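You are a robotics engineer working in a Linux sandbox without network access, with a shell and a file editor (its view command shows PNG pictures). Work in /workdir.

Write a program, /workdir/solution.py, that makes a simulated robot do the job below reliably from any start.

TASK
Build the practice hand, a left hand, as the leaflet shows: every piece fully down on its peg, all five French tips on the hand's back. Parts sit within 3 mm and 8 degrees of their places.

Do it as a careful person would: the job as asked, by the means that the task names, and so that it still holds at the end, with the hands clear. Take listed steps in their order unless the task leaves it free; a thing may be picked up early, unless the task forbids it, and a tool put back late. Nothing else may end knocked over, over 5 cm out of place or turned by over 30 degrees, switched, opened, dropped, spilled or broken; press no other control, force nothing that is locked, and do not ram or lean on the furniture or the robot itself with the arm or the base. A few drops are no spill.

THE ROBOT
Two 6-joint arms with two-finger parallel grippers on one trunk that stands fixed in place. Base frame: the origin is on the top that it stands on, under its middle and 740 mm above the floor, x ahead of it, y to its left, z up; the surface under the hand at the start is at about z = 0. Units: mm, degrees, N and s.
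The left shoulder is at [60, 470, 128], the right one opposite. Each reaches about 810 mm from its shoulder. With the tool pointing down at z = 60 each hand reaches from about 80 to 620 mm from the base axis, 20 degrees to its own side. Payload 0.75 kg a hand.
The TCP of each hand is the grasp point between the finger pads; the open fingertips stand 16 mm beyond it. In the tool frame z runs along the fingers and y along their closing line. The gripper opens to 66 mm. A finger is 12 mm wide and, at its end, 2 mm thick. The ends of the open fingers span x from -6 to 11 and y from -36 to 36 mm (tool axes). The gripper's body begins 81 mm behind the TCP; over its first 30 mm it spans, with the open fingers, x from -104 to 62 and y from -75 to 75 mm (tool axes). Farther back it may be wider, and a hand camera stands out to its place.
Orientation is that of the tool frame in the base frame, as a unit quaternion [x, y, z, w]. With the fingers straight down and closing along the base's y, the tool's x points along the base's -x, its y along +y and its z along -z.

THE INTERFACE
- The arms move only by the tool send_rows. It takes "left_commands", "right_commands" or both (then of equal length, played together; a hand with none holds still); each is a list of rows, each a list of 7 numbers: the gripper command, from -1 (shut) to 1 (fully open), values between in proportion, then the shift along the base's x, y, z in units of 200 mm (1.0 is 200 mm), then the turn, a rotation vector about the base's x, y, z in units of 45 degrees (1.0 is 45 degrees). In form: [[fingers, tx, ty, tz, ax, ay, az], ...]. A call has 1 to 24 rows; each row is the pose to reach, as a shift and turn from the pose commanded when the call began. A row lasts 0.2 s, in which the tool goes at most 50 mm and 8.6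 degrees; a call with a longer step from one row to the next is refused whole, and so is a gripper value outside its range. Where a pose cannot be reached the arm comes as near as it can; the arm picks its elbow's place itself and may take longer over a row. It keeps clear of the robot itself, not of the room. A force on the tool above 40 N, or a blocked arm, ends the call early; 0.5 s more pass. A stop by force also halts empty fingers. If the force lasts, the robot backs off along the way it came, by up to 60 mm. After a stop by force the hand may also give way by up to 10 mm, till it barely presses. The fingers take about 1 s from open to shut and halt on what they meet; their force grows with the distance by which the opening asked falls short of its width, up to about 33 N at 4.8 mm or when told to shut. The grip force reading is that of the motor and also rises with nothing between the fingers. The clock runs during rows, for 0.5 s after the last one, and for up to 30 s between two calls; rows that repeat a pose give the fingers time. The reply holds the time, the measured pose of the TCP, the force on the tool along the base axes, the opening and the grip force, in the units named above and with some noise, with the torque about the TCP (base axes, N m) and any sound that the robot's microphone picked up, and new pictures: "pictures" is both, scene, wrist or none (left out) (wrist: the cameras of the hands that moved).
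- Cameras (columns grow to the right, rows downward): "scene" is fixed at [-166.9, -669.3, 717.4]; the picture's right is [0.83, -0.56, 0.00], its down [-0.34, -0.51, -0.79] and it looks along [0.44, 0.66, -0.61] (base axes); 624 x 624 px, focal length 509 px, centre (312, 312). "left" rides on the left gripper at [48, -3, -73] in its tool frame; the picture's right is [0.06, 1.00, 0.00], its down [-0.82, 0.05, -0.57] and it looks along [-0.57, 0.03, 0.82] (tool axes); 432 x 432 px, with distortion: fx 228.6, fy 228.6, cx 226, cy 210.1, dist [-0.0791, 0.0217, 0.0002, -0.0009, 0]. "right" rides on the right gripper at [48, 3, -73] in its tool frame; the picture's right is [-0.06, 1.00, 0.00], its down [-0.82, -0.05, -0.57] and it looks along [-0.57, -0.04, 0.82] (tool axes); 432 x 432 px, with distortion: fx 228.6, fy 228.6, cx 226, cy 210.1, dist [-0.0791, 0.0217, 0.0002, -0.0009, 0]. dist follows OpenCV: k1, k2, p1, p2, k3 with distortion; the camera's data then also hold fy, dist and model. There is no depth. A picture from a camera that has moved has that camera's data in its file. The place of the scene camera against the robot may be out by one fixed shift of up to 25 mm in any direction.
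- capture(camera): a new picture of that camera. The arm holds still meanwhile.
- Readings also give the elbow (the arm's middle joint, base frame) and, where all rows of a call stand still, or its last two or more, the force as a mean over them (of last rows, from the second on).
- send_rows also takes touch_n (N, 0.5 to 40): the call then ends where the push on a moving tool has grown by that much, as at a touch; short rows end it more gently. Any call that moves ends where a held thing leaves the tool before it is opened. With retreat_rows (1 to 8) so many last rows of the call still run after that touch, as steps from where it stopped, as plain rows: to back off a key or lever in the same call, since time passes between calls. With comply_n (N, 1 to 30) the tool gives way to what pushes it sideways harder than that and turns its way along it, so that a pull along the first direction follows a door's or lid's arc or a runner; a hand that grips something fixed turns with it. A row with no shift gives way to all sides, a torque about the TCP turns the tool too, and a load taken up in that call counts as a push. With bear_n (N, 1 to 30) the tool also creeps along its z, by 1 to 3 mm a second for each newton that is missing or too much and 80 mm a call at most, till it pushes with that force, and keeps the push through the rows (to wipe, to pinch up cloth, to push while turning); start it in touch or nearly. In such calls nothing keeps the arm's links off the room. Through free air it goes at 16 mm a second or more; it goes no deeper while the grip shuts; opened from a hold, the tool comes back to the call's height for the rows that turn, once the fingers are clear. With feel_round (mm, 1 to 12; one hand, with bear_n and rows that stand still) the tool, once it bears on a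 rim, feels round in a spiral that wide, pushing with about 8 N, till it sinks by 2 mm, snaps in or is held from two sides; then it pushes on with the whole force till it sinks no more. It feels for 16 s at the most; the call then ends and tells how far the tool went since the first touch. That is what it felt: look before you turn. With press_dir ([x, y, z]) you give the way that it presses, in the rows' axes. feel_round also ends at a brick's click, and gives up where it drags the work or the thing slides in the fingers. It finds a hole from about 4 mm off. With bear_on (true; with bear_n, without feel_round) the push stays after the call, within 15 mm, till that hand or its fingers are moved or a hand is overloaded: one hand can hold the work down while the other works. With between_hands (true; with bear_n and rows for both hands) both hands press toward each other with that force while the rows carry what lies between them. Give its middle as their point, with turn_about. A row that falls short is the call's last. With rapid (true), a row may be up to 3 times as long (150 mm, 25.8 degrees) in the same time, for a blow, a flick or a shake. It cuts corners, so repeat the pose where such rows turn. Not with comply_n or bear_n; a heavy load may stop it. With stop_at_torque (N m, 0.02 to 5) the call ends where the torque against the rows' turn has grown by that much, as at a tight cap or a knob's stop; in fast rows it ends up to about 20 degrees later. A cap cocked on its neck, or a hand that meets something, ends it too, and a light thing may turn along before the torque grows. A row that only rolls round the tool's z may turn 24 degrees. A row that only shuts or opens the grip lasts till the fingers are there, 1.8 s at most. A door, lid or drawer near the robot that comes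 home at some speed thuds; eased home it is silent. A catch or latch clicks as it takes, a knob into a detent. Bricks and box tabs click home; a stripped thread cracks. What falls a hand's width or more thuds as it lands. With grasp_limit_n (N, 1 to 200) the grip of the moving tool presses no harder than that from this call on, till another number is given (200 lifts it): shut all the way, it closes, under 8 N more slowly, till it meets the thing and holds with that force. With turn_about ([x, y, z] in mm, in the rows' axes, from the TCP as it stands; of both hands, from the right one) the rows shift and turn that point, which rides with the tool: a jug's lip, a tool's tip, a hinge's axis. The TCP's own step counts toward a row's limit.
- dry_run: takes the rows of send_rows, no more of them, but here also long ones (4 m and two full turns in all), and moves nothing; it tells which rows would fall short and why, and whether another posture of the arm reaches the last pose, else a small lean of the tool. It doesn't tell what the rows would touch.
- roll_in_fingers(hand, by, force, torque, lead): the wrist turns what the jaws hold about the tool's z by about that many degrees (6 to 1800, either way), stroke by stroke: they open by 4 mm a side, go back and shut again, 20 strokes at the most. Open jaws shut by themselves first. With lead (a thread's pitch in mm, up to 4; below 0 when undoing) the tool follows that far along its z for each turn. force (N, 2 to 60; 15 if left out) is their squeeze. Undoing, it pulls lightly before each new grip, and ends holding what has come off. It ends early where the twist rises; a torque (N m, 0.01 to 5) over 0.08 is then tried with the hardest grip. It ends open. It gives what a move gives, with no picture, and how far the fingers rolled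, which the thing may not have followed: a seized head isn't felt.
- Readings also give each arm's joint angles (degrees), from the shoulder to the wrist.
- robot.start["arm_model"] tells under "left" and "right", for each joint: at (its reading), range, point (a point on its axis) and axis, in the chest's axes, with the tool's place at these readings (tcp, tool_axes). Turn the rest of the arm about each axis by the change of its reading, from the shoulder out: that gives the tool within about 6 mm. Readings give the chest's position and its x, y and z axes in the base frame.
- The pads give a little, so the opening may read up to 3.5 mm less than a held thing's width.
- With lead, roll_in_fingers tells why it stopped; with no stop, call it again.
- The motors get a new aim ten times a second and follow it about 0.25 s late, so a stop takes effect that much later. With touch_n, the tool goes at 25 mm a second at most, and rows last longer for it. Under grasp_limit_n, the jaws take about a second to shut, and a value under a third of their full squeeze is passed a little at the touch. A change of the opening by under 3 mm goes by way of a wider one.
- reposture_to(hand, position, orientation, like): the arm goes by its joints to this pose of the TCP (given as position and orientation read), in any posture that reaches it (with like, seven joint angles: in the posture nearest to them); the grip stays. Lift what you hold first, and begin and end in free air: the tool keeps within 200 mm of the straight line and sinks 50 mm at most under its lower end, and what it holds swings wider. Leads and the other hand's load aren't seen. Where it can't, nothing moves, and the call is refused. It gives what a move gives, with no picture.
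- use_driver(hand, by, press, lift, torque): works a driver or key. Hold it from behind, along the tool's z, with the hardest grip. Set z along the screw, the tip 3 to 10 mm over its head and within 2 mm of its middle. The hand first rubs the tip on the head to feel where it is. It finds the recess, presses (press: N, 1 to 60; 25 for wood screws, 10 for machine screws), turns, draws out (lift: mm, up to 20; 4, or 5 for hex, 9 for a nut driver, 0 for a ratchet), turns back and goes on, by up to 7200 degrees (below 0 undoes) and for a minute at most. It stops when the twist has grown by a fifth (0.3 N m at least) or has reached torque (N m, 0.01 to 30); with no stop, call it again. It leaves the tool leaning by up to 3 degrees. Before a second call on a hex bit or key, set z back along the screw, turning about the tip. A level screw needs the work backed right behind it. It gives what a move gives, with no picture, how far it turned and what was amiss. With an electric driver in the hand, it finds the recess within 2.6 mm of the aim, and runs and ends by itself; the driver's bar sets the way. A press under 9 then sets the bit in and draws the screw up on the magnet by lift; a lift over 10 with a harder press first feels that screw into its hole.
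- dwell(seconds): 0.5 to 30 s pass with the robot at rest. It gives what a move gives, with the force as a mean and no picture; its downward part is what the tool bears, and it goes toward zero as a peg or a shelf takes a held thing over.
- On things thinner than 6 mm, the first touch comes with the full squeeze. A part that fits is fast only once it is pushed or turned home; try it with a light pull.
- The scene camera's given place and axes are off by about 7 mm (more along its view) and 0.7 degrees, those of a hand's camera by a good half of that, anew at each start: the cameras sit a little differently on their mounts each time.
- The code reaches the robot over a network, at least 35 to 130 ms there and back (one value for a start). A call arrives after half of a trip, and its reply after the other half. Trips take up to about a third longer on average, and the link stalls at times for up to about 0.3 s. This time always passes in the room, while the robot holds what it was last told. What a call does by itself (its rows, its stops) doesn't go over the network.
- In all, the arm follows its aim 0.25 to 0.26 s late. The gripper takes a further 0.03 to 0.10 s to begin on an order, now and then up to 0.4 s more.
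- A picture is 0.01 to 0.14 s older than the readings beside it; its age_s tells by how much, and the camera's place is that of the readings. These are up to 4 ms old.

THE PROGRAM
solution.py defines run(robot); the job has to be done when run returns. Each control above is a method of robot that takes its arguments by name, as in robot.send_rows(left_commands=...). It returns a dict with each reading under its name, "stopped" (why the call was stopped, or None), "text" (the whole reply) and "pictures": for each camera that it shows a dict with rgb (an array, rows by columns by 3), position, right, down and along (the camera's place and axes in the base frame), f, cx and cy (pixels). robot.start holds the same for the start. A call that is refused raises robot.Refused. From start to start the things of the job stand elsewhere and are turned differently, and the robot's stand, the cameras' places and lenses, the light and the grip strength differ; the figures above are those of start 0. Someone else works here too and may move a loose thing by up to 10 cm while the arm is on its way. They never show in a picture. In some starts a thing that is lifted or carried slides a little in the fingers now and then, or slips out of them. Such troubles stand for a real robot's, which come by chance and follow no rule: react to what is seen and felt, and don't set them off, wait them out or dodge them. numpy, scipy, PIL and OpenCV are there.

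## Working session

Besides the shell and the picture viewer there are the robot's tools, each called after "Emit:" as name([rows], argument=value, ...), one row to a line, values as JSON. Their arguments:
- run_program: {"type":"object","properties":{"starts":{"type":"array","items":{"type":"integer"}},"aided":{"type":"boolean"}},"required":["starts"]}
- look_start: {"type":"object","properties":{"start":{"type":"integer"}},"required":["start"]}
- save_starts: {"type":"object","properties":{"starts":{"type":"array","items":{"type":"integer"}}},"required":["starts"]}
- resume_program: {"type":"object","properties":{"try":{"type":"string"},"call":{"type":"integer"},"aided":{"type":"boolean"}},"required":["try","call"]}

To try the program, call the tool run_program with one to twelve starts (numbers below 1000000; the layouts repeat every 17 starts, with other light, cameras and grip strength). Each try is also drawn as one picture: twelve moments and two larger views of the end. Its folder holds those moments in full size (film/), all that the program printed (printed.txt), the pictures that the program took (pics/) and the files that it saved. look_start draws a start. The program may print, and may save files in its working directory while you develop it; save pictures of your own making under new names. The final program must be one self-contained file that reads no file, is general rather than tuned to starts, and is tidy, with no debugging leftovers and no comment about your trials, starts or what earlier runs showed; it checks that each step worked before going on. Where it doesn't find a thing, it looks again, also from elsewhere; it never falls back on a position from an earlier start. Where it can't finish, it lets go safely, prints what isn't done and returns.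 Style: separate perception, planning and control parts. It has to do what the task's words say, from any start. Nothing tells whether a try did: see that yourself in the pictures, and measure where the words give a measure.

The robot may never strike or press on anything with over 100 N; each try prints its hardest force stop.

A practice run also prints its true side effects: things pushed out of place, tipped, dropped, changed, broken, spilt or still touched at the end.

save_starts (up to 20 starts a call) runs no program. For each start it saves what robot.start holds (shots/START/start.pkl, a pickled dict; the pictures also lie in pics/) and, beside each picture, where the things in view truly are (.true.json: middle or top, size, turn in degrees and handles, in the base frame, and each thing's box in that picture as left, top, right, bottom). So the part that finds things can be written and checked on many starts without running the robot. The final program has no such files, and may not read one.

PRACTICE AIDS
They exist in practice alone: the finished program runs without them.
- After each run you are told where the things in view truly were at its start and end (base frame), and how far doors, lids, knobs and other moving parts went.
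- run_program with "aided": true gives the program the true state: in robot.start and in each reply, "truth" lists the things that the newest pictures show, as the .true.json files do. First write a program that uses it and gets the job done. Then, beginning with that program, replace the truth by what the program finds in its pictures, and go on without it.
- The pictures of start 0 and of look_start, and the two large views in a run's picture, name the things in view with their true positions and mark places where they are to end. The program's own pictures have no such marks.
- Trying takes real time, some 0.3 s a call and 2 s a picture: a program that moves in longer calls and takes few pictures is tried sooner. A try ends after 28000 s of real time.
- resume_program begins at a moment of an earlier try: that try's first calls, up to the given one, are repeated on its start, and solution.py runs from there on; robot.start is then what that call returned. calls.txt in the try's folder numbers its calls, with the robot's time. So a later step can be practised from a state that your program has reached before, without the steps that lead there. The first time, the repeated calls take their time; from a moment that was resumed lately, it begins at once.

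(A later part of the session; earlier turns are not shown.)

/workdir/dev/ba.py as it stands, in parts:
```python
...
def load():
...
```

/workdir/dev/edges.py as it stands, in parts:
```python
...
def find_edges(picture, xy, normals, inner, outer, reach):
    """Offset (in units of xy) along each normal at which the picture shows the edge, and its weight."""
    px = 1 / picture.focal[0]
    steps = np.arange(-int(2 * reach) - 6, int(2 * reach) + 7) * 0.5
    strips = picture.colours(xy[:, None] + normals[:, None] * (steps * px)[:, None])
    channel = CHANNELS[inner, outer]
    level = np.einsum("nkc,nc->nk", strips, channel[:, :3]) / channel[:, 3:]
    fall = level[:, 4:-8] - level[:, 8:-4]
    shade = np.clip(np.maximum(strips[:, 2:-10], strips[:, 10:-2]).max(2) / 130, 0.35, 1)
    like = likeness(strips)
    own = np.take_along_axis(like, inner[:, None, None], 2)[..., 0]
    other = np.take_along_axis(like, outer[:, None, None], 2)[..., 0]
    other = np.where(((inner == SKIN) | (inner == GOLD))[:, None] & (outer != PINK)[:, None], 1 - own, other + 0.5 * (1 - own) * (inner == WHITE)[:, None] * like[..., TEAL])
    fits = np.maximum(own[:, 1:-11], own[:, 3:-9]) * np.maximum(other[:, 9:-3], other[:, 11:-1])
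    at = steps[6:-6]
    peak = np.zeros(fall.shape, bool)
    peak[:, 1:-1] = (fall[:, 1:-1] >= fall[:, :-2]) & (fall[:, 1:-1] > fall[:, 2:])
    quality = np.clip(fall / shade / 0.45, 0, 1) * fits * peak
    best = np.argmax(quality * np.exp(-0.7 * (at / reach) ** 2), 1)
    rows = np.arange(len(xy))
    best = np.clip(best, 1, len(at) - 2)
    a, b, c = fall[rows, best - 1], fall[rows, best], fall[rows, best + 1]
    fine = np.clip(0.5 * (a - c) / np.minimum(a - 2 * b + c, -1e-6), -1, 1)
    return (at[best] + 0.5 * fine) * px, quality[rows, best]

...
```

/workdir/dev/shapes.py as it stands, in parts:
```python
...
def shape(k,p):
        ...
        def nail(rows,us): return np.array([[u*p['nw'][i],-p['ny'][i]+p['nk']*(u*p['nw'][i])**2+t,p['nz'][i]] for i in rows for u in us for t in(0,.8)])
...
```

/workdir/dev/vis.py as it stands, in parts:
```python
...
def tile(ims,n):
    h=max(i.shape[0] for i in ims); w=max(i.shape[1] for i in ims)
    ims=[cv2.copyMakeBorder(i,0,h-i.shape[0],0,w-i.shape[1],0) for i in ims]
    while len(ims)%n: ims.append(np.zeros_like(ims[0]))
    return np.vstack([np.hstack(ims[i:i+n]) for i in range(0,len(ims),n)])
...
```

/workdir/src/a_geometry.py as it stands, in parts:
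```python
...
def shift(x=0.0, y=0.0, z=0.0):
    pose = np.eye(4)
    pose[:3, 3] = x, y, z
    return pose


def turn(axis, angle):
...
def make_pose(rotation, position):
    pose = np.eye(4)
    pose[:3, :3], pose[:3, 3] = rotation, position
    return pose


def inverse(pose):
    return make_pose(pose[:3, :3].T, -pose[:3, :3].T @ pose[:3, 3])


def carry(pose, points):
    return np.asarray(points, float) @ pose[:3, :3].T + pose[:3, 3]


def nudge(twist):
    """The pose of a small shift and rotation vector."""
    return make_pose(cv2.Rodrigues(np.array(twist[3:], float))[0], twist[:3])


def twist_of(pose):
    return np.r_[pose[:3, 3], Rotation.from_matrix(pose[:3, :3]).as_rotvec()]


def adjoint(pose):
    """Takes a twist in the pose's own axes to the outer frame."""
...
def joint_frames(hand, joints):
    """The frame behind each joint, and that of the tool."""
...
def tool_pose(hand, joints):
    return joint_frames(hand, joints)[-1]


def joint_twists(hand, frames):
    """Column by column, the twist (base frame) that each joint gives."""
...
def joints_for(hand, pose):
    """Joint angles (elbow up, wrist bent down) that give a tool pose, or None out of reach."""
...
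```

```bash
cd /workdir; cat > src/b_models.py <<'E'
# ========================================================================================== models
# Every thing is a list of convex solids. A piece's origin is the middle of its socket's mouth,
# z runs up the hand, x toward the thumb, and the back of the hand faces -y.

SKIN, WHITE, PINK, GOLD, DARK, TEAL, GREY, JAW = range(8)
BOARD_SIZE, BOARD_TOP = (309.0, 659.5), 6.0
FINGER_PEG, THUMB_PEG, WRIST_PEG = (8.35, 5.65, 11.0), (11.2, 7.25, 12.0), (22.1, 12.05, 18.0)
KNUCKLES = [shift(x, 0, z) @ turn(1, splay * DEG)
            for x, z, splay in ((-34.5, 74, -9.3), (-12, 84, -2.7), (10.5, 88, 1.8), (33, 83, 7.7))]
THUMB_ROOT = shift(54, 0, 44) @ turn(1, 26.7 * DEG)


class Solid:
    """A convex solid of one stuff."""

    def __init__(self, points, stuff=GREY, traced=True):
        self.points, self.stuff, self.traced = np.array(points, float), stuff, traced
        self.planes = np.unique(ConvexHull(self.points).equations.round(4), axis=0).astype(np.float32)
        self.middle = (self.points.min(0) + self.points.max(0)) / 2
        self.radius = np.linalg.norm(self.points - self.middle, axis=1).max()

    def entry(self, eye, rays):
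        """How far along each ray it is entered; inf where the ray misses."""
        slope = self.planes[:, :3] @ rays.T.astype(np.float32)
        height = (self.planes[:, :3] @ eye.astype(np.float32) + self.planes[:, 3])[:, None]
        with np.errstate(divide="ignore", invalid="ignore"):
            reach = -height / slope
        near = np.where(slope < 0, reach, 0).max(0)
        far = np.where(slope >= 0, reach, np.inf).min(0)
        return np.where(near < far, near, np.inf)

    def distance(self, points):
        """A lower bound of each point's distance; below zero inside."""
        return (np.float32(points) @ self.planes[:, :3].T + self.planes[:, 3]).max(1)


def oval(a, b, z, x=0.0, y=0.0, power=2.28, count=28):
    angles = np.arange(count) * 2 * np.pi / count
    ring = np.c_[np.cos(angles), np.sin(angles)]
    return np.c_[np.sign(ring) * abs(ring) ** (2 / power) * (a, b) + (x, y), np.full(count, z)]


def loft(rings, **style):
    return np.vstack([oval(*ring, **style) for ring in rings])


def box(xs, ys, zs):
    return np.array(list(itertools.product(xs, ys, zs)), float)


def peg(size, seat):
    width, depth, height = size
    rings = [box((inset - width / 2, width / 2 - inset), (inset - depth / 2, depth / 2 - inset), (z,))
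             for inset, z in ((0, -0.5), (0, height - 2.5), (1.25, height))]
    return Solid(carry(seat, np.vstack(rings)), WHITE)


def joint_solids(rings, height, peg_size):
    return [Solid(loft(rings[:3]), SKIN), Solid(loft(rings[2:]), SKIN), peg(peg_size, shift(z=height))]


def tip_solids(rings, nail, curve):
    def patch(rows, across):
        return [(u * half, curve * (u * half) ** 2 - back + thick, z)
                for half, back, z in rows for u in across for thick in (0, 0.8)]
    return [Solid(loft(rings), SKIN), Solid(patch(nail[:3], (-1, -0.5, 0, 0.5, 1)), PINK),
            Solid(patch(nail[2:], (-1, -0.5, 0)), WHITE), Solid(patch(nail[2:], (0, 0.5, 1)), WHITE)]


def palm_solids():
    rings = ((21.9, 17.1, 0), (31.5, 16.6, 18), (40.8, 14.9, 45), (42, 13.1, 62), (39.7, 10.7, 71), (26.7, 4.9, 77, 6.3))
    solids = [Solid(loft(rings, power=2.98, count=36), SKIN)]
    for seat in KNUCKLES:
        knuckle = loft(((9.2, 8.8, -0.2), (10.1, 11.3, -7.2), (10.2, 12.8, -17.2)))
        solids += [Solid(carry(seat, knuckle), SKIN), peg(FINGER_PEG, seat)]
    ball = loft(((11.2, 10.4, -0.3), (14.8, 14.5, -20.3), (11.8, 13.6, -35.3), (4.6, 5.2, -45.3)))
    return solids + [Solid(carry(THUMB_ROOT, ball), SKIN), peg(THUMB_PEG, THUMB_ROOT)]


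def cuff_solids(count=24):
    rings = np.array([oval(33.7 - wall, 26.55 - wall, z, power=2, count=count) for wall in (0, 3) for z in (0, 12)])
    return [Solid(rings[:, [n, (n + 1) % count]].reshape(-1, 3), GOLD) for n in range(count)]


def board_solids():
    xs, ys = np.linspace(-0.5, 0.5, 5) * BOARD_SIZE[0], np.linspace(-0.5, 0.5, 9) * BOARD_SIZE[1]
    return [Solid(box(xs[i:i + 2], ys[j:j + 2], (0, BOARD_TOP)), TEAL, i in (0, 3) or j in (0, 7))
            for i in range(4) for j in range(8)]


SHAPES = {
    "board": board_solids(),
    "stand": [Solid(loft(((61.8, 61.8, 0), (61.8, 61.8, 11.7)), power=2, count=48), DARK),
              peg((22.1, 12.05, 24), shift(z=12))],
    "wrist piece": joint_solids(((28, 20.8, 0), (27, 20, 10.9), (26.5, 19.8, 26.1), (24.8, 17.3, 43.5)), 44, WRIST_PEG),
    "cuff": cuff_solids(),
    "palm": palm_solids(),
    "thumb joint": joint_solids(((11.5, 10.4, 0), (11.2, 10.3, 6.9), (10.95, 10.2, 16.5), (11.1, 9.85, 27.5)), 28, THUMB_PEG),
    "long joint": joint_solids(((9.35, 8.9, 0), (9.1, 8.7, 8.9), (9.05, 8.75, 21.4), (8.95, 8.55, 35.7)), 36, FINGER_PEG),
    "short joint": joint_solids(((8.7, 8.3, 0), (8.8, 8.35, 5.2), (8.6, 8.25, 12.5), (8.3, 7.8, 20.8)), 21, FINGER_PEG),
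    "fingertip": tip_solids(
        ((8.1, 7.7, 0), (8.45, 7.55, 8.6), (8.1, 7.1, 15.3), (7.05, 5.9, 20.2, 0, -0.15), (5.45, 4.6, 23.2, 0, -0.25),
         (1.1, 1.2, 24.7, 0, -0.3)),
        ((3, 8, 8.3), (6.6, 8.6, 14.4), (6.9, 8.55, 23.6), (6, 8.1, 27.3), (2.6, 8.2, 31)), 0.075),
    "thumb tip": tip_solids(
        ((10.75, 9.75, 0), (11.3, 9.65, 10.2), (10.7, 8.9, 18), (9.1, 6.9, 23.8), (7, 5.35, 27.3), (1, 1, 29)),
        ((4.1, 10.1, 10.1), (8.5, 10.4, 15.6), (8.7, 10.5, 27.3), (7.5, 10.1, 31.5), (3.2, 10.1, 35.5)), 0.05),
}

JAW_RINGS = [(-2.6, 9.4, 0.0, 2.0, 16.0), (-14.0, 22.0, 2.5, 25.0, -35.0)]


def jaw_solids(side):
    """The wedge of one finger and the carriage behind it, from the plane in which the tips meet."""
    wedge = np.vstack([box((x0, x1), (side * y0, side * y1), (z,)) for x0, x1, y0, y1, z in JAW_RINGS])
    root = np.vstack([box((-17, 27), (side * 2, side * 48), (-38,)), box((-23, 25), (side * 2, side * 48), (-75,))])
    return [Solid(wedge, JAW), Solid(root, JAW, False)]


JAWS = {side: jaw_solids(side) for side in (-1, 1)}


E
cat > src/c_tracing.py <<'E'
# ============================================================================ perception: pictures


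def soft(value, level, width):
    return 1 / (1 + np.exp(np.clip((level - value) / width, -30, 30)))


def likeness(rgb):
    """For each colour, how much it looks like each stuff (last axis)."""
    r, g, b = rgb[..., 0], rgb[..., 1], rgb[..., 2]
    red, yellow, light = (r - g) / (r + g + 20), (g - b) / (g + b + 20), (r + g + b) / 3
    warm, teal = soft(red + yellow, 0.15, 0.02), soft(-red, 0.09, 0.02)
    gold = soft(yellow - 1.6 * red, 0.08, 0.025) * warm
    pink = soft(0.35 * red - yellow, 0.0, 0.012) * soft(red, 0.09, 0.015)
    plain, bright = (1 - warm) * (1 - teal) * (1 - pink), soft(light, 55, 6)
    return np.stack([warm * (1 - gold) * (1 - pink) * soft(r, 38, 4), plain * bright, pink, gold * soft(r, 38, 4),
                     plain * soft(-light, -105, 10), teal, plain * bright, soft(-np.maximum(r, g), -48, 5)], -1)


def white_balance(images):
    """The gains that make the table and the walls grey."""
    colours = np.vstack([image[::3, ::3].reshape(-1, 3) for image in images]).astype(float)
    colours = colours[(colours.min(1) > 95) & (colours.max(1) < 245)]
    casts, cast = np.log(colours[:, [0, 2]] / colours[:, 1:2]), np.array([0.02, -0.05])
    for radius in (0.3, 0.15, 0.06, 0.04):
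        near = casts[np.linalg.norm(casts - cast, axis=1) < radius]
        cast = np.median(near, 0) if len(near) else cast
    return np.exp(-np.array([cast[0], 0, cast[1]]))


def edge_channels():
    """For an edge from one stuff to another: the mix of red, green and blue that falls there, and by how much."""
    table = np.zeros((8, 8, 4), np.float32)
    for stuffs, others, mix, step in (
            ((SKIN,), (WHITE, TEAL, GREY, DARK), (1, 0, -1), 45),
            ((GOLD,), (WHITE, TEAL, GREY, DARK), (0.5, 0.5, -1), 45),
            ((GOLD,), (SKIN,), (-0.5, 1.5, -1), 40),
            ((SKIN,), (PINK,), (-0.3, 1.3, -1), 18),
            ((PINK,), (WHITE, TEAL, GREY), (1, -1, 0), 30),
            ((WHITE,), (TEAL, DARK), (1, 0, 0), 60),
            ((TEAL,), (DARK,), (-1, 0.5, 0.5), 22),
            ((GREY,), (TEAL, DARK), (1, 0, 0), 70)):
        for a, b in itertools.product(stuffs, others):
            table[a, b], table[b, a] = (*mix, step), (*np.negative(mix), step)
    table[JAW, [SKIN, WHITE, TEAL, GREY]] = (0, -0.5, -0.5, 40)
    return table


CHANNELS = edge_channels()


class Picture:
    """An image with its lens. Places in it are given as xy: x / z and y / z in the camera's axes."""

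    def __init__(self, shot, balance):
        self.raw, self.balance = shot["rgb"], np.float32(balance)
        self.focal = np.array([shot["f"], shot.get("fy", shot["f"])])
        self.centre = np.array([shot["cx"], shot["cy"]])
        self.dist = np.array(shot.get("dist", np.zeros(5)), float)
        self.size, self.pixel = len(self.raw), 1 / shot["f"]
        self.smooth = cv2.GaussianBlur(self.raw.astype(np.float32), (0, 0), 0.5) * self.balance

    def pixels(self, xy):
        k1, k2, p1, p2, k3 = self.dist
        x, y = xy[..., 0], xy[..., 1]
        r2 = x * x + y * y
        gain = 1 + r2 * (k1 + r2 * (k2 + r2 * k3))
        bent = np.stack([x * gain + 2 * p1 * x * y + p2 * (r2 + 2 * x * x),
                         y * gain + p1 * (r2 + 2 * y * y) + 2 * p2 * x * y], -1)
        return bent * self.focal + self.centre

    def shows(self, xy, margin=4):
        uv = self.pixels(xy)
        return (abs(xy).max(-1) < 1.2) & (uv.min(-1) > margin) & (uv.max(-1) < self.size - 1 - margin)

    def colours(self, xy):
        """The colours at a two-dimensional array of places."""
        uv = self.pixels(xy).astype(np.float32)
        return cv2.remap(self.smooth, uv[..., 0], uv[..., 1], cv2.INTER_LINEAR, borderMode=cv2.BORDER_REPLICATE)


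def first_hits(placed, rays):
    """Depth and stuff of what each ray meets first, of solids with their poses in the camera's axes."""
    depth, stuff = np.full(len(rays), np.inf), np.full(len(rays), GREY)
    ways = rays / np.linalg.norm(rays, axis=1, keepdims=True)
    for solid, pose in placed:
        middle = pose[:3, :3] @ solid.middle + pose[:3, 3]
        room = middle @ middle - solid.radius ** 2
        near = np.flatnonzero(ways @ middle > np.sqrt(room)) if room > 0 else np.arange(len(rays))
        if len(near):
            entry = solid.entry(-pose[:3, :3].T @ pose[:3, 3], rays[near] @ pose[:3, :3])
            first = entry < depth[near]
            depth[near[first]], stuff[near[first]] = entry[first], solid.stuff
    return depth, stuff


def outline(solid, pose, step):
    """Points along a solid's outline (camera's axes) with the outward normal in the picture."""
    seen = carry(pose, solid.points)
    if seen[:, 2].min() < 12:
        return np.zeros((0, 5))
    xy = seen[:, :2] / seen[:, 2:]
    if (xy.min(0) > 1.1).any() or (xy.max(0) < -1.1).any():
        return np.zeros((0, 5))
    ring = cv2.convexHull(np.float32(xy * 100), returnPoints=False)[:, 0]
    after = np.r_[ring[1:], ring[0]]
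    sides = xy[after] - xy[ring]
    lengths = np.hypot(sides[:, 0], sides[:, 1]) + 1e-12
    ends = np.cumsum(lengths)
    count = int(min(max(ends[-1] / step, 10), 140))
    along = (np.arange(count) + 0.5) * ends[-1] / count
    k = np.searchsorted(ends, along)
    a, b, share = seen[ring[k]], seen[after[k]], 1 - (ends[k] - along) / lengths[k]
    share = share * a[:, 2] / (share * a[:, 2] + (1 - share) * b[:, 2])
    return np.column_stack([a + share[:, None] * (b - a), sides[k, 1] / lengths[k], -sides[k, 0] / lengths[k]])


def find_edges(picture, xy, normals, inner, outer, reach):
    """How many pixels along each normal the picture shows an edge between these stuffs, and how clearly."""
    steps = np.arange(-int(2 * reach) - 6, int(2 * reach) + 7) * 0.5
    strips = picture.colours(xy[:, None] + normals[:, None] * (steps * picture.pixel)[:, None])
    channel = CHANNELS[inner, outer]
    level = np.einsum("nkc,nc->nk", strips, channel[:, :3]) / channel[:, 3:]
    fall = level[:, 4:-8] - level[:, 8:-4]
    shade = np.clip(np.maximum(strips[:, 2:-10], strips[:, 10:-2]).max(2) / 130, 0.35, 1)
    like = likeness(strips)
    own = np.take_along_axis(like, inner[:, None, None], 2)[..., 0]
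    other = np.take_along_axis(like, outer[:, None, None], 2)[..., 0]
    against_anything = (np.isin(inner, (SKIN, GOLD, JAW)) & (outer != PINK))[:, None]
    other = np.where(against_anything, 1 - own, other + 0.5 * (1 - own) * (inner == WHITE)[:, None] * like[..., TEAL])
    fits = np.maximum(own[:, 1:-11], own[:, 3:-9]) * np.maximum(other[:, 9:-3], other[:, 11:-1])
    peak = np.zeros(fall.shape, bool)
    peak[:, 1:-1] = (fall[:, 1:-1] >= fall[:, :-2]) & (fall[:, 1:-1] > fall[:, 2:])
    quality, at = np.clip(fall / shade / 0.45, 0, 1) * fits * peak, steps[6:-6]
    best = np.clip(np.argmax(quality * np.exp(-0.7 * (at / reach) ** 2), 1), 1, len(at) - 2)
    rows = np.arange(len(xy))
    a, b, c = fall[rows, best - 1], fall[rows, best], fall[rows, best + 1]
    return at[best] + 0.5 * np.clip(0.5 * (a - c) / np.minimum(a - 2 * b + c, -1e-6), -1, 1), quality[rows, best]


class Edges:
    """The visible outline of one thing in one picture, and where the picture has it."""

    def __init__(self, points, normals, offsets, quality, pixel):
        self.points, self.normals, self.offsets, self.quality, self.pixel = points, normals, offsets, quality, pixel

    def agreement(self, slack=1.0):
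        """The share of the outline that lies on edges of the picture."""
        return float(np.mean(np.minimum(self.quality / 0.4, 1) * np.exp(-0.5 * (self.offsets / slack) ** 2)))

    def equations(self, slack):
        """Normal equations for the thing's twist in the camera's axes."""
        depth = self.points[:, 2:]
        across = np.c_[self.normals, -(self.normals * self.points[:, :2] / depth).sum(1)] / depth / self.pixel
        slopes = np.c_[across, np.cross(self.points, across)]
        weights = (self.quality > 0.2) * self.quality / (1 + (self.offsets / slack) ** 2) / (0.3 + slack) ** 2
        return slopes.T @ (slopes * weights[:, None]), slopes.T @ (self.offsets * weights)


def trace(picture, things, wanted, reach):
    """Edges for the wanted keys of things, a dict of (solids, pose in the camera's axes)."""
    step = max(2.5, reach / 4) * picture.pixel
    rows = [np.c_[ring, np.tile((n, solid.stuff), (len(ring), 1))]
            for n, key in enumerate(wanted) for solid in things[key][0] if solid.traced
            for ring in [outline(solid, things[key][1], step)] if len(ring)]
    rows = np.vstack(rows + [np.zeros((0, 7))])
    rows = rows[picture.shows(rows[:, :2] / rows[:, 2:3])]
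    xy, normals, count = rows[:, :2] / rows[:, 2:3], rows[:, 3:5], len(rows)
    aside = 1.5 * picture.pixel * normals
    depth, stuff = first_hits([(solid, pose) for solids, pose in things.values() for solid in solids],
                              np.c_[np.vstack([xy, xy - aside, xy + aside]), np.ones(3 * count)])
    inner, outer = rows[:, 6].astype(int), stuff[2 * count:]
    keep = (depth[:count] > rows[:, 2] - 1) & (depth[2 * count:] > rows[:, 2] - 6)
    keep &= (stuff[count:2 * count] == inner) & (CHANNELS[inner, outer, 3] > 0)
    if not keep.any():
        return {}
    rows = rows[keep]
    offsets, quality = find_edges(picture, xy[keep], normals[keep], inner[keep], outer[keep], reach)
    return {key: Edges(rows[own, :3], rows[own, 3:5], offsets[own], quality[own], picture.pixel)
            for n, key in enumerate(wanted) for own in [rows[:, 5] == n] if own.sum() >= 6}


E
cat > src/d_belief.py <<'E'
# ============================================================================== perception: belief
# One Gaussian covers the errors of the arms' readings, the cameras' mounts and the poses of all things.


def spread(across, up, lean, spin):
    """Standard deviations of a twist, from mm and degrees."""
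    return np.array([across, across, up, lean * DEG, lean * DEG, spin * DEG])


class Belief:
    SLOTS = 64

    def __init__(self):
        self.mean, self.cov = np.zeros(6 * self.SLOTS), np.zeros((6 * self.SLOTS, 6 * self.SLOTS))
        self.free = [slice(6 * n, 6 * n + 6) for n in reversed(range(self.SLOTS))]

    def claim(self, deviations):
        slot = self.free.pop()
        self.reset(slot, np.diag(np.square(deviations)))
        return slot

    def reset(self, slot, cov=0.0):
        self.mean[slot] = self.cov[slot] = self.cov[:, slot] = 0
        self.cov[slot, slot] = cov

    def release(self, slot):
        self.reset(slot)
        self.free.append(slot)

    def follow(self, slot, share, deviations):
        """A new slot that keeps a share of what is known of another."""
        new = self.free.pop()
        self.mean[new] = share * self.mean[slot]
        self.cov[new] = share * self.cov[slot]
        self.cov[:, new] = share * self.cov[:, slot]
        self.cov[new, new] += (1 - share ** 2) * np.diag(np.square(deviations))
        return new

    def settle(self, measure, stages):
        """Takes in a measurement, which gives normal equations at the present mean for each stage."""
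        live = np.flatnonzero(np.diag(self.cov))
        pairs = np.ix_(live, live)
        start, prior = self.mean[live], self.cov[pairs]
        for stage in stages:
            weight, pull = measure(stage)
            system = np.eye(len(live)) + prior @ weight[pairs]
            self.mean[live] = start + np.linalg.solve(system, prior @ (pull[live] + weight[pairs] @ (self.mean[live] - start)))
        after = np.linalg.solve(system, prior)
        self.cov[pairs] = (after + after.T) / 2


class Frame:
    """An uncertain pose, fixed to the room, to another frame or to an arm's tool."""

    def __init__(self, belief, parent, pose, deviations):
        self.belief, self.parent, self.anchor, self.slot = belief, parent, pose, belief.claim(deviations)

    def locate(self, stances=None):
        """The pose in the room, and its twist for each unknown."""
        outer, slopes = self.parent.locate(stances) if self.parent else (np.eye(4), np.zeros((6, len(self.belief.mean))))
        anchor = outer @ self.anchor
        pose = anchor @ nudge(self.belief.mean[self.slot])
        slopes[:, self.slot] += adjoint(make_pose(anchor[:3, :3], pose[:3, 3]))
        return pose, slopes

    @property
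    def pose(self):
        return self.locate()[0]

    @property
    def local(self):
        return self.anchor @ nudge(self.belief.mean[self.slot])

    def put(self, parent, pose, deviations, axes=np.eye(4)):
        """Forgets what was known. The deviations hold about axes given in the frame's own."""
        self.parent, self.anchor = parent, pose
        self.belief.reset(self.slot)
        self.loosen(deviations, axes)

    def loosen(self, deviations, axes=np.eye(4)):
        root = adjoint(axes) * deviations
        self.belief.cov[self.slot, self.slot] += root @ root.T


class Stance:
    """An arm's readings at one moment, with the part of their error that changes from place to place."""

    def __init__(self, joints, opening, slot):
        self.joints, self.opening, self.slot = joints, opening, slot


class Tool:
    """Where an arm's tool truly is, given the readings of its motors."""
    MASSES = ((1, (30, 0, 170), 1.0), (2, (0, 0, 130), 0.7), (5, (0, 0, 90), 0.9))
    GIVE = np.array([0, 0.04, 0.2, 0.5, 0.4, 0]) * DEG
    USUAL_TORQUE = np.array([0, 6.0, 3.4, 0, 0, 0])
    WOBBLE = spread(0.5, 0.5, 0.15, 0.2)

    def __init__(self, belief, hand, joints, opening):
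        self.belief, self.hand = belief, hand
        self.offsets = belief.claim(np.array([2, 2, 2, 2.5, 2.5, 2.5]) * DEG)
        self.give = belief.claim(np.array([0, 0.04, 0.1, 0.25, 0.3, 0]) * DEG)
        self.foot = Frame(belief, None, shift(*SHOULDER[hand]), spread(5, 3, 0.4, 0))
        self.stance = Stance(joints, opening, belief.claim(self.WOBBLE))

    def moved(self, joints, opening):
        """Starts a new stance and returns the old one."""
        old = self.stance
        share = 0.9 * np.exp(-np.linalg.norm(joints - old.joints) / (25 * DEG)) + 0.09 * np.allclose(joints, old.joints, atol=0.001)
        self.stance = Stance(joints, opening, self.belief.follow(old.slot, share, self.WOBBLE))
        return old

    def torques(self, joints):
        frames = joint_frames(self.hand, joints)
        twists, torques = joint_twists(self.hand, frames), -self.USUAL_TORQUE
        for link, middle, mass in self.MASSES:
            x, y, _ = carry(frames[link], middle)
            torques[:link + 1] -= (twists[2] + twists[3] * y - twists[4] * x)[:link + 1] * mass * 9.81e-3
        return torques

    def bent(self, joints):
        mean = self.belief.mean
        return joints + mean[self.offsets] + (self.GIVE + mean[self.give]) * self.torques(joints)

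    def root(self):
        return self.foot.local @ shift(*-SHOULDER[self.hand])

    def locate(self, stances=None):
        stance = stances[self.hand] if stances else self.stance
        frames, root, slopes = joint_frames(self.hand, self.bent(stance.joints)), self.root(), self.foot.locate()[1]
        slopes[:, self.offsets] = adjoint(root) @ joint_twists(self.hand, frames)
        slopes[:, self.give] = slopes[:, self.offsets] * self.torques(stance.joints)
        slopes[:, stance.slot] = adjoint(root @ frames[-1])
        return root @ frames[-1] @ nudge(self.belief.mean[stance.slot]), slopes

    @property
    def pose(self):
        return self.locate()[0]

    def pose_at(self, joints):
        return self.root() @ tool_pose(self.hand, self.bent(joints))

    def readings_for(self, pose, nearby=False):
        """The readings at which the tool has this pose, or None. Nearby, the present local error holds too."""
        if nearby:
            pose = pose @ inverse(nudge(self.belief.mean[self.stance.slot]))
        true = joints_for(self.hand, inverse(self.root()) @ pose)
        return None if true is None else 2 * true - self.bent(true - self.belief.mean[self.offsets]) - self.belief.mean[self.offsets]


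class Thing(Frame):
    def __init__(self, belief, kind, parent, pose, deviations):
        super().__init__(belief, parent, pose, deviations)
        self.kind, self.solids = kind, SHAPES[kind]


class View:
    """A picture, the camera that took it and the stances of both arms at that time."""

    def __init__(self, picture, camera, stances):
        self.picture, self.camera, self.stances, self.edges = picture, camera, stances, {}

    @property
    def pose(self):
        return self.camera.locate(self.stances)[0]


def blurred(weight, pull, pose, size, slack):
    """Weakens normal equations by what a model and a picture cannot tell about a thing at this pose."""
    middle = pose[:3, 3]
    far = np.linalg.norm(middle)
    floor = np.diag(spread(0.0006 * far, 0.0006 * far, 8 / size, 8 / size) ** 2)
    floor[:3, :3] += np.outer(middle, middle) * (0.0006 * far / size) ** 2
    lever = adjoint(shift(*middle))
    system = np.eye(6) + weight @ lever @ floor @ lever.T * (slack / 0.5) ** 2
    return np.linalg.solve(system, weight), np.linalg.solve(system, pull)


E
cat > dev/mk.sh <<'E'
#!/bin/bash
# concatenates the source parts
cd /workdir; cat src/[a-y]_*.py > dev/lib.py
E
chmod +x dev/mk.sh; dev/mk.sh; cd dev; python3 -c "import lib"
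```

```text
(no output)
```

```bash
cd /workdir; cat > src/e_world.py <<'E'
def shot_pose(shot):
    return make_pose(Rotation.from_matrix(np.c_[shot["right"], shot["down"], shot["along"]]).as_matrix(), shot["position"])


def read_joints(reply, hand):
    return np.delete(reply[hand + "_joint angles"], 2) * DEG


COARSE = ((40, 16), (30, 10), (20, 6), (12, 3), (7, 1.5), (4, 0.8), (3, 0.5))
MEDIUM = ((12, 5), (8, 2.5), (5, 1.2), (3, 0.6), (2, 0.5))
FINE = ((5, 2), (3, 1), (2, 0.5), (2, 0.5))


class World:
    """What is believed of the robot and of the things, and how pictures correct it."""

    def __init__(self, start):
        self.belief = Belief()
        self.tools = {hand: Tool(self.belief, hand, read_joints(start, hand), start[hand + "_gripper_width"]) for hand in HANDS}
        self.cameras = {"scene": Frame(self.belief, None, shot_pose(start["pictures"]["scene"]), spread(17, 20, 0.7, 0.7))}
        for hand in HANDS:
            mount = inverse(tool_pose(hand, read_joints(start, hand))) @ shot_pose(start["pictures"][hand])
            self.cameras[hand] = Frame(self.belief, self.tools[hand], mount, spread(2.5, 4.5, 0.4, 0.4))
        self.balance = {name: white_balance([shot["rgb"]]) for name, shot in start["pictures"].items()}
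        self.things, self.views, self.old_stances = [], [], []

    def add(self, kind, parent, pose, deviations):
        self.things.append(Thing(self.belief, kind, parent, pose, deviations))
        return self.things[-1]

    def remove(self, thing):
        self.things.remove(thing)
        self.belief.release(thing.slot)

    def note(self, hand, joints, opening):
        """Takes in an arm's newest readings."""
        tool = self.tools[hand]
        self.old_stances.append(tool.moved(joints, opening))
        used = [stance for view in self.views for stance in view.stances.values()]
        for stance in [stance for stance in self.old_stances if stance not in used]:
            self.old_stances.remove(stance)
            self.belief.release(stance.slot)

    def view(self, name, shot):
        """Keeps a new picture until forget_views."""
        stances = {hand: tool.stance for hand, tool in self.tools.items()}
        self.views.append(View(Picture(shot, self.balance[name]), self.cameras[name], stances))
        return self.views[-1]

    def forget_views(self):
        self.views = []

    def arrange(self, view):
        """Things and jaws in a view: solids and pose in the camera's axes, and that pose's twist for each unknown."""
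        camera, camera_slopes = view.camera.locate(view.stances)
        back = inverse(camera)
        located = {thing: (thing.solids, *thing.locate(view.stances)) for thing in self.things}
        for hand, tool in self.tools.items():
            pose, slopes = tool.locate(view.stances)
            for side, solids in JAWS.items():
                located[hand, side] = solids, pose @ shift(y=side * view.stances[hand].opening / 2), slopes
        into_camera = adjoint(back)
        return ({key: (solids, back @ pose) for key, (solids, pose, _) in located.items()},
                {key: into_camera @ (slopes - camera_slopes) for key, (_, _, slopes) in located.items()})

    def fit(self, views, wanted, stages):
        """Corrects the belief till the outlines of the wanted things lie on the edges in the views."""
        def measure(stage):
            reach, slack = stage
            count = len(self.belief.mean)
            left, right, pull = [np.zeros((1, count))], [np.zeros((1, count))], np.zeros(count)
            for view in views:
                scene, slopes = self.arrange(view)
                view.edges = trace(view.picture, scene, wanted, reach)
                for key, edges in view.edges.items():
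                    middle = edges.points.mean(0)
                    size = max(np.linalg.norm(edges.points - middle, axis=1).mean(), 5)
                    weight, push = blurred(*edges.equations(slack), shift(*middle), size, slack)
                    trust = soft(edges.agreement(2 * slack), 0.3, 0.06)
                    left.append(slopes[key])
                    right.append(trust * weight @ slopes[key])
                    pull += trust * push @ slopes[key]
            return np.vstack(left).T @ np.vstack(right), pull
        self.belief.settle(measure, stages)


E
dev/mk.sh; cd dev; cat > dbg.py <<'E'
import numpy as np, cv2, pickle
from lib import *
NAMES={'long finger joint':'long joint','short finger joint':'short joint','fingertip':'fingertip','thumb joint':'thumb joint','thumb tip':'thumb tip','wrist piece':'wrist piece','palm piece':'palm','gold cuff':'cuff'}
def overlay(view,scale=2,edges=None):
    pic=view.picture
    im=cv2.resize(pic.raw[...,::-1],None,fx=scale,fy=scale,interpolation=cv2.INTER_CUBIC)
    for e in (view.edges if edges is None else edges).values():
        xy=e.points[:,:2]/e.points[:,2:]
        for a,b,w in zip((pic.pixels(xy)+.5)*scale-.5,(pic.pixels(xy+e.normals*e.offsets[:,None]*e.pixel)+.5)*scale-.5,e.quality):
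            if w>.2: cv2.line(im,tuple(a.round().astype(int)),tuple(b.round().astype(int)),(0,0,255))
            cv2.circle(im,tuple(a.round().astype(int)),1 if scale>1.6 else 0,(0,255,0) if w>.2 else (255,0,0),-1)
    return im
def tile(ims,n):
    h=max(i.shape[0] for i in ims); w=max(i.shape[1] for i in ims)
    ims=[cv2.copyMakeBorder(i,0,h-i.shape[0],0,w-i.shape[1],0) for i in ims]
    while len(ims)%n: ims.append(np.zeros_like(ims[0]))
    return np.vstack([np.hstack(ims[i:i+n]) for i in range(0,len(ims),n)])
def truth_pose(t):
    k=NAMES[t['name']]
    return k,shift(*t['centre'][:2],t['foot_top_z'][0])@turn(2,t['yaw']*DEG)@shift(-9.7 if k=='palm' else 0)
def tw(T): return (twist_of(T)/[1,1,1,DEG,DEG,DEG]).round(2)
np.set_printoptions(linewidth=200,suppress=True)
E
cat > t5.py <<'E'
from dbg import *
import sys,time,coarse
C=pickle.load(open('coarse.pkl','rb')); out={}
for s,base in ((6,(325,-10)),(2,(375,40)),(15,(300,40))):
    D=pickle.load(open(f'../runs/005_start{s}/log.pkl','rb'))['pics']
    st=pickle.load(open(f'../shots/{s}/start.pkl','rb'))
    W=World(st)
    print({k:v.round(2) for k,v in W.balance.items()},C[s,'left'][1].round(2),C[s,'right'][1].round(2))
    board=W.add('board',None,shift(base[0]-60,base[1]),spread(1,0,0,.1))
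    stand=W.add('stand',board,shift(60,0,6)@turn(2,-90*DEG),spread(1,0,0,1))
    for t in st.get('truth') or D[0]['truth']:
        if t['name'] in NAMES: k,T=truth_pose(t); W.add(k,None,T,spread(1,0,0,1))
    for h in HANDS:
        W.balance[h]=C[s,h][1]
        tool=W.tools[h]; P=[d for d in D if d['cam']==h]
        def mk(d):
            W.note(h,joints_for(h,shot_pose(d['pic'])@inverse(W.cameras[h].anchor)),d['read'][h+'_gripper_width']); return W.view(h,d['pic'])
        W.belief.mean[tool.offsets]=C[s,h][0][:6]*DEG; W.belief.mean[W.cameras[h].slot][:3]=W.cameras[h].anchor[:3,:3].T@C[s,h][0][6:9]
        t0=time.time(); V=[mk(d) for d in P[:10]]; W.fit(V,W.things,COARSE[2:]); W.forget_views(); E=[];A=[]
        for d in P[10:]:
            v=mk(d); a=v.pose; W.fit([v],W.things,FINE); E.append(tw(inverse(a)@v.pose)); W.forget_views(); A+=[e.agreement() for e in v.edges.values()]
        m=W.belief.mean; sd=np.sqrt(np.diag(W.belief.cov))
        print(s,h,'t %.1f'%(time.time()-t0),'innov',np.sqrt(np.mean(np.square(E),0)).round(2),'agree',np.percentile(A,[5,25,50]).round(2))
        print('   off',(m[tool.offsets]/DEG).round(1),'give',((m[tool.give]+tool.GIVE)/DEG).round(2),'foot',tw(nudge(m[tool.foot.slot])),'mount',tw(W.cameras[h].anchor@nudge(m[W.cameras[h].slot])@inverse(W.cameras[h].anchor)),W.cameras[h].local[:3,3].round(1),sd[W.cameras[h].slot][:3].round(2))
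        out[s,h]=(W.cameras[h].local,W.balance[h],[(d['pic'],d['read'][h+'_gripper_width']) for d in P[:-9:3]+P[-9:]])
pickle.dump(out,open('jawdata.pkl','wb'))
E
OMP_NUM_THREADS=1 python3 t5.py
```

```text
{'scene': array([0.96, 1.  , 1.07]), 'right': array([0.95, 1.  , 1.1 ]), 'left': array([0.97, 1.  , 1.07])} [0.97 1.   1.08] [0.96 1.   1.09]
6 left t 3.2 innov [0.19 0.24 0.3  0.07 0.06 0.07] agree [0.38 0.67 0.76]
   off [-0.7  0.3 -0.2  2.2 -1.7 -2.2] give [ 0.   -0.03  0.03  0.19  0.09  0.  ] foot [-6.57  1.71  2.66 -0.26  0.02  0.  ] mount [-4.24 -0.28 -2.03  0.3  -0.36 -0.02] [ 44.1  -1.8 -74.2] [0.33 0.34 0.4 ]
6 right t 5.2 innov [0.18 0.23 0.22 0.05 0.04 0.04] agree [0.59 0.8  0.88]
   off [ 0.2 -0.2 -0.  -0.5 -2.3  2. ] give [ 0.   -0.    0.08  0.22 -0.03  0.  ] foot [-8.21  0.61  0.01  0.11  0.4   0.  ] mount [-5.95 -1.37 -1.26 -0.23 -0.18 -0.  ] [ 42.    0.8 -73.7] [0.31 0.27 0.32]
{'scene': array([1.02, 1.  , 1.07]), 'right': array([0.96, 1.  , 1.12]), 'left': array([1.01, 1.  , 1.1 ])} [1.  1.  1.1] [0.96 1.   1.12]
2 left t 2.5 innov [0.17 0.15 0.23 0.07 0.06 0.04] agree [0.44 0.71 0.81]
   off [ 0.  -0.5 -0.2 -0.2 -1.4  4.4] give [ 0.   -0.01  0.04  0.14 -0.07  0.  ] foot [-5.18  0.97  0.44 -0.05  0.61  0.  ] mount [ 3.32  1.54 -3.25 -0.13  0.12  0.01] [ 51.6  -2.1 -75.8] [0.38 0.36 0.39]
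2 right t 4.3 innov [0.21 0.21 0.23 0.05 0.05 0.06] agree [0.38 0.7  0.84]
   off [-0.   0.6 -0.5 -0.4 -1.9 -0.8] give [ 0.    0.    0.03  0.08 -0.02  0.  ] foot [-8.12  1.32 -1.08  0.2  -0.37  0.  ] mount [ 6.17  1.77 -3.28 -0.32 -0.3   0.  ] [ 54.3   4.7 -76. ] [0.39 0.29 0.3 ]
{'scene': array([0.97, 1.  , 1.09]), 'right': array([0.95, 1.  , 1.13]), 'left': array([0.96, 1.  , 1.09])} [0.96 1.   1.1 ] [0.96 1.   1.13]
15 left t 3.2 innov [0.21 0.19 0.2  0.05 0.06 0.09] agree [0.08 0.5  0.71]
   off [-1.2  0.8 -0.   3.5  0.5 -0.2] give [0.   0.   0.13 0.33 0.05 0.  ] foot [ 2.72  3.57  2.03 -0.24 -0.66  0.  ] mount [ 5.75 -1.15 -0.68 -0.22  0.13  0.04] [ 54.3  -5.  -73.2] [0.41 0.36 0.39]
15 right t 4.5 innov [0.31 0.31 0.23 0.09 0.06 0.09] agree [0.06 0.46 0.73]
   off [ 0.2  0.5  0.3 -0.7 -0.1 -0.5] give [0.   0.02 0.1  0.32 0.1  0.  ] foot [ 1.74  0.46 -0.64  0.05 -0.77  0.  ] mount [ 3.99 -2.22 -2.73 -0.33 -0.13 -0.  ] [ 52.3   1.3 -75.8] [0.38 0.33 0.32]
```

```bash
cd /workdir; sed -i 's/GIVE = np.array(\[0, 0.04, 0.2, 0.5, 0.4, 0\])/GIVE = np.array([0, 0, 0.07, 0.2, 0.03, 0])/; s/np.array(\[0, 0.04, 0.1, 0.25, 0.3, 0\])/np.array([0, 0.02, 0.05, 0.12, 0.1, 0])/' src/d_belief.py; sed -i 's/mount, spread(2.5, 4.5, 0.4, 0.4)/mount, spread(4, 5, 0.35, 0.35)/' src/e_world.py; dev/mk.sh; cd dev; cat > t6.py <<'E'
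from dbg import *
import lib
D=pickle.load(open('jawdata.pkl','rb'))
ims=[]
for key,i in (((6,'right'),-9),((6,'right'),-4),((2,'right'),-9),((2,'left'),-4),((15,'left'),-9),((6,'left'),-1)):
    M,wb,P=D[key]; shot,w=P[i]; pic=Picture(shot,wb)
    sc={s:(JAWS[s],inverse(M)@shift(y=s*w/2)) for s in(-1,1)}
    v=View(pic,None,None); v.edges=trace(pic,sc,list(sc),6); im=overlay(v,2)
    for s in sc:
        for so in JAWS[s]:
            X=carry(sc[s][1],so.points); X=X[X[:,2]>5]
            for u in pic.pixels(X[:,:2]/X[:,2:]): 
                if abs(u).max()<2000: cv2.circle(im,tuple((u*2).astype(int)),4,(0,255,255) if so.traced else (255,0,255),1)
    ims.append(cv2.resize(cv2.convertScaleAbs(im[200:],alpha=1.6),None,fx=.7,fy=.7,interpolation=cv2.INTER_AREA))
cv2.imwrite('/tmp/a.png',tile(ims,3))
E
python3 t6.py
```

```text
(no output)
```

View /tmp/a.png

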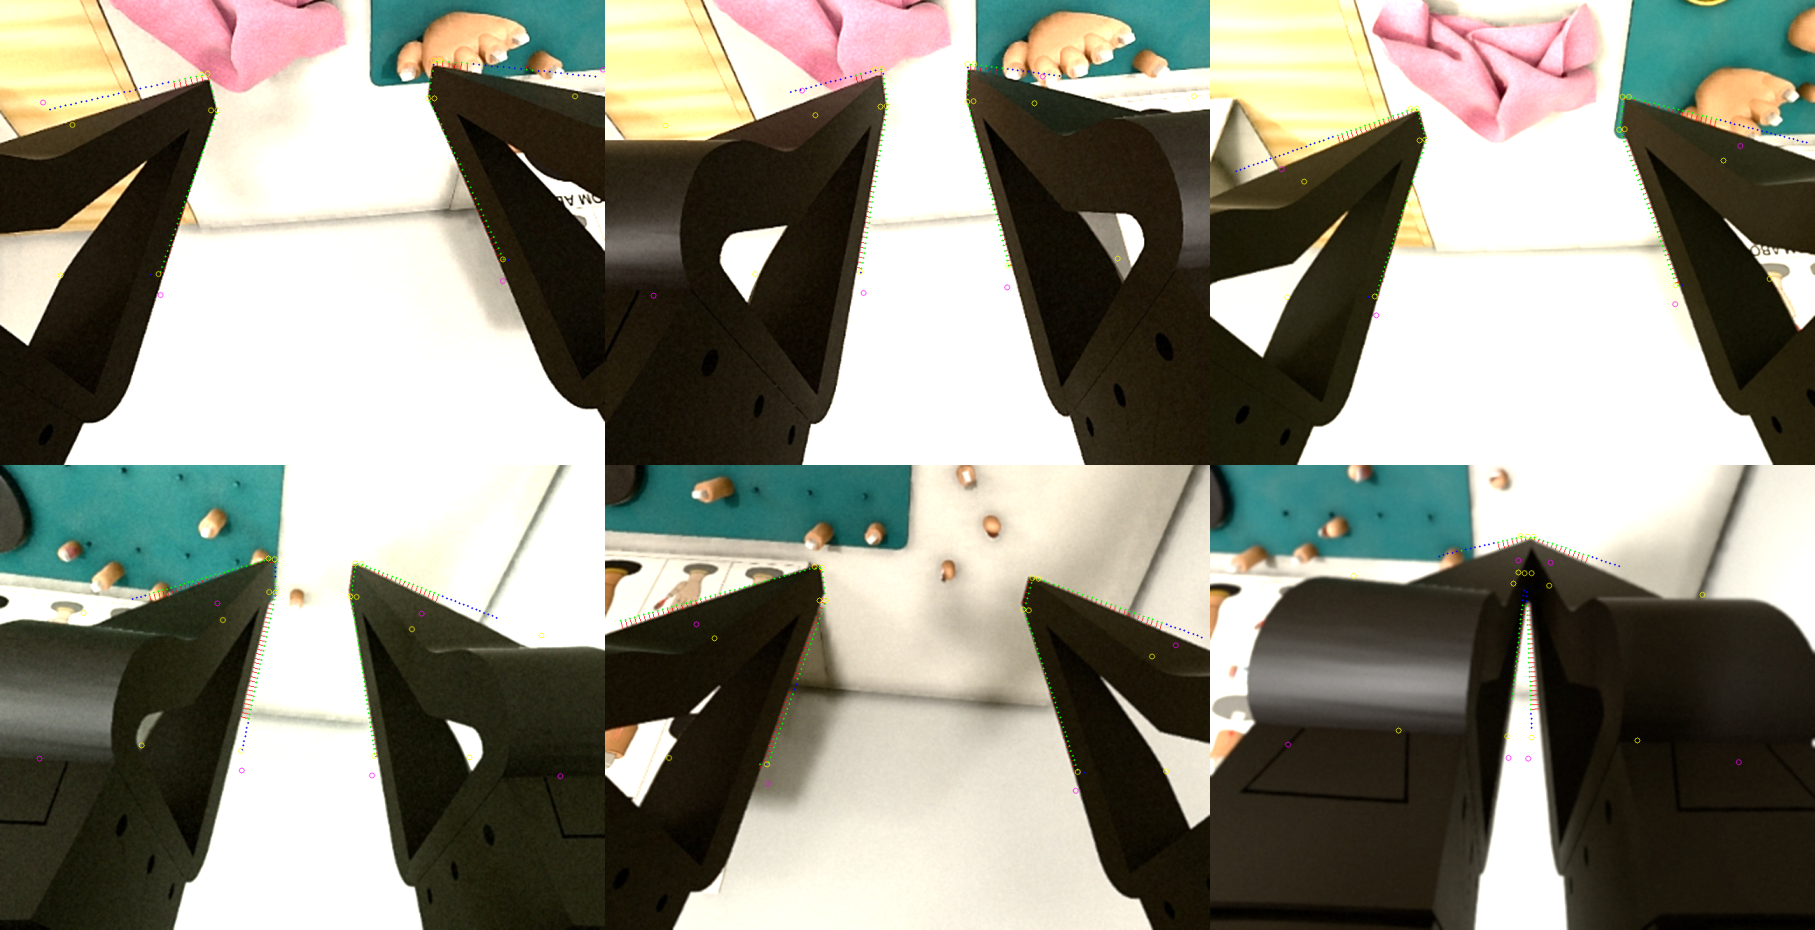

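```bash
cd /workdir/dev; cat > t7.py <<'E'
from dbg import *
import lib
D=pickle.load(open('jawdata.pkl','rb'))
K=list(D); x0=np.array([-2.6,9.4,0,2,16,-14,22,2.5,22,-35.]); x=x0.copy(); m={k:np.zeros(6) for k in K}
def verts(x,s): return np.vstack([box(r[:2],s*r[2:4],r[4:]) for r in x.reshape(2,5)])
for it,reach in enumerate((9,7,5,4,3,3,2,2)):
    n=10+6*len(K); H=np.zeros((n,n)); g=np.zeros(n); R={}
    so={s:[Solid(verts(x,s),JAW),JAWS[s][1]] for s in(-1,1)}
    for ik,k in enumerate(K):
        M,wb,P=D[k]; M=nudge(m[k])@M
        for shot,w in P[::2]+P[-9:]:
            if w<30: continue
            pic=Picture(shot,wb); sc={s:(so[s],inverse(M)@shift(y=s*w/2)) for s in(-1,1)}
            for s,e in trace(pic,sc,list(sc),reach).items():
                L=carry(inverse(sc[s][1]),e.points); sh=((16-L[:,2])/(16-x[9]))[:,None]
                d=e.points[:,2:]; G=np.c_[e.normals,-(e.normals*e.points[:,:2]/d).sum(1)]/d/e.pixel; Gt=G@M[:3,:3].T
                Rr=x.reshape(2,5); lo=Rr[0]*(1-sh)+Rr[1]*sh
                u=(L[:,0]-lo[:,0])/(lo[:,1]-lo[:,0]); v=(s*L[:,1]-lo[:,2])/(lo[:,3]-lo[:,2])
                B=np.c_[Gt[:,0]*(1-u),Gt[:,0]*u,s*Gt[:,1]*(1-v),s*Gt[:,1]*v,Gt[:,2]]
                Xt=L+[0,s*w/2,0]
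                J=np.c_[B*(1-sh),B*sh,-Gt,-np.cross(Xt,Gt)]; idx=np.r_[np.arange(10),10+6*ik+np.arange(6)]
                ww=(e.quality>.3)/(1+(e.offsets/(reach/4))**2)*(.1 if w>64 else .5)
                H[np.ix_(idx,idx)]+=J.T@(J*ww[:,None]); g[idx]+=J.T@(e.offsets*ww); R.setdefault((k,w>64),[]).append(e.offsets[e.quality>.3])
        sl=10+6*ik+np.arange(6); sg=np.array([.4,.4,.4,.002,.002,.006]); H[sl,sl]+=sg**-2.; g[sl]-=m[k]/sg**2
    sg=np.array([2,2,1,1,1,5,5,3,5,.001]); H[range(10),range(10)]+=sg**-2.; g[:10]+=(x0-x)/sg**2
    d=np.linalg.solve(H,g); x+=d[:10]
    for ik,k in enumerate(K): m[k]+=d[10+6*ik:16+6*ik]
    print(reach,x.round(2),[round(float(np.median(abs(np.concatenate(r)))),2) for r in R.values()])
for k in K: print(k,tw(nudge(m[k])))
E
OMP_NUM_THREADS=1 python3 t7.py
```

```text
9 [ -1.96   8.2    0.29   2.19  16.26 -17.09  19.86   4.18  21.8  -35.  ] [2.88, 3.0, 2.28, 0.98, 2.38, 2.03, 2.33, 2.6, 1.86, 1.48, 3.7, 3.56]
7 [ -1.52   8.45   0.13   1.85  16.3  -18.64  19.24   4.79  23.5  -35.  ] [0.34, 0.27, 0.56, 0.3, 0.24, 0.21, 0.23, 0.25, 0.23, 0.14, 0.32, 0.3]
5 [ -1.3    8.61   0.04   1.72  16.77 -19.64  19.15   5.16  24.43 -35.  ] [0.13, 0.12, 0.13, 0.13, 0.12, 0.12, 0.1, 0.13, 0.1, 0.09, 0.12, 0.1]
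4 [ -1.31   8.59   0.05   1.73  16.81 -19.63  19.11   5.15  24.53 -35.  ] [0.13, 0.12, 0.08, 0.14, 0.09, 0.11, 0.08, 0.11, 0.12, 0.09, 0.1, 0.07]
3 [ -1.31   8.59   0.05   1.73  16.8  -19.63  19.1    5.15  24.56 -35.  ] [0.13, 0.12, 0.08, 0.13, 0.09, 0.11, 0.08, 0.11, 0.11, 0.08, 0.1, 0.07]
3 [ -1.31   8.59   0.05   1.73  16.8  -19.63  19.11   5.15  24.56 -35.  ] [0.13, 0.13, 0.08, 0.13, 0.09, 0.12, 0.08, 0.11, 0.12, 0.08, 0.1, 0.07]
2 [ -1.31   8.6    0.05   1.72  16.8  -19.62  19.1    5.15  24.56 -35.  ] [0.13, 0.12, 0.08, 0.13, 0.09, 0.12, 0.08, 0.11, 0.11, 0.08, 0.1, 0.07]
2 [ -1.31   8.59   0.05   1.73  16.8  -19.62  19.1    5.15  24.58 -35.  ] [0.13, 0.12, 0.08, 0.13, 0.1, 0.12, 0.08, 0.1, 0.11, 0.08, 0.1, 0.07]
(6, 'left') [ 0.05 -1.   -0.19 -0.13  0.03 -0.11]
(6, 'right') [ 1.    0.32  0.13  0.03 -0.03  0.19]
(2, 'left') [-0.54  0.72  0.08 -0.15 -0.01 -0.24]
(2, 'right') [-0.01 -0.45  0.5   0.02 -0.02  0.08]
(15, 'left') [-0.59  0.86 -0.83 -0.05  0.07 -0.19]
(15, 'right') [ 0.13 -1.24  0.17  0.1  -0.05  0.32]
```

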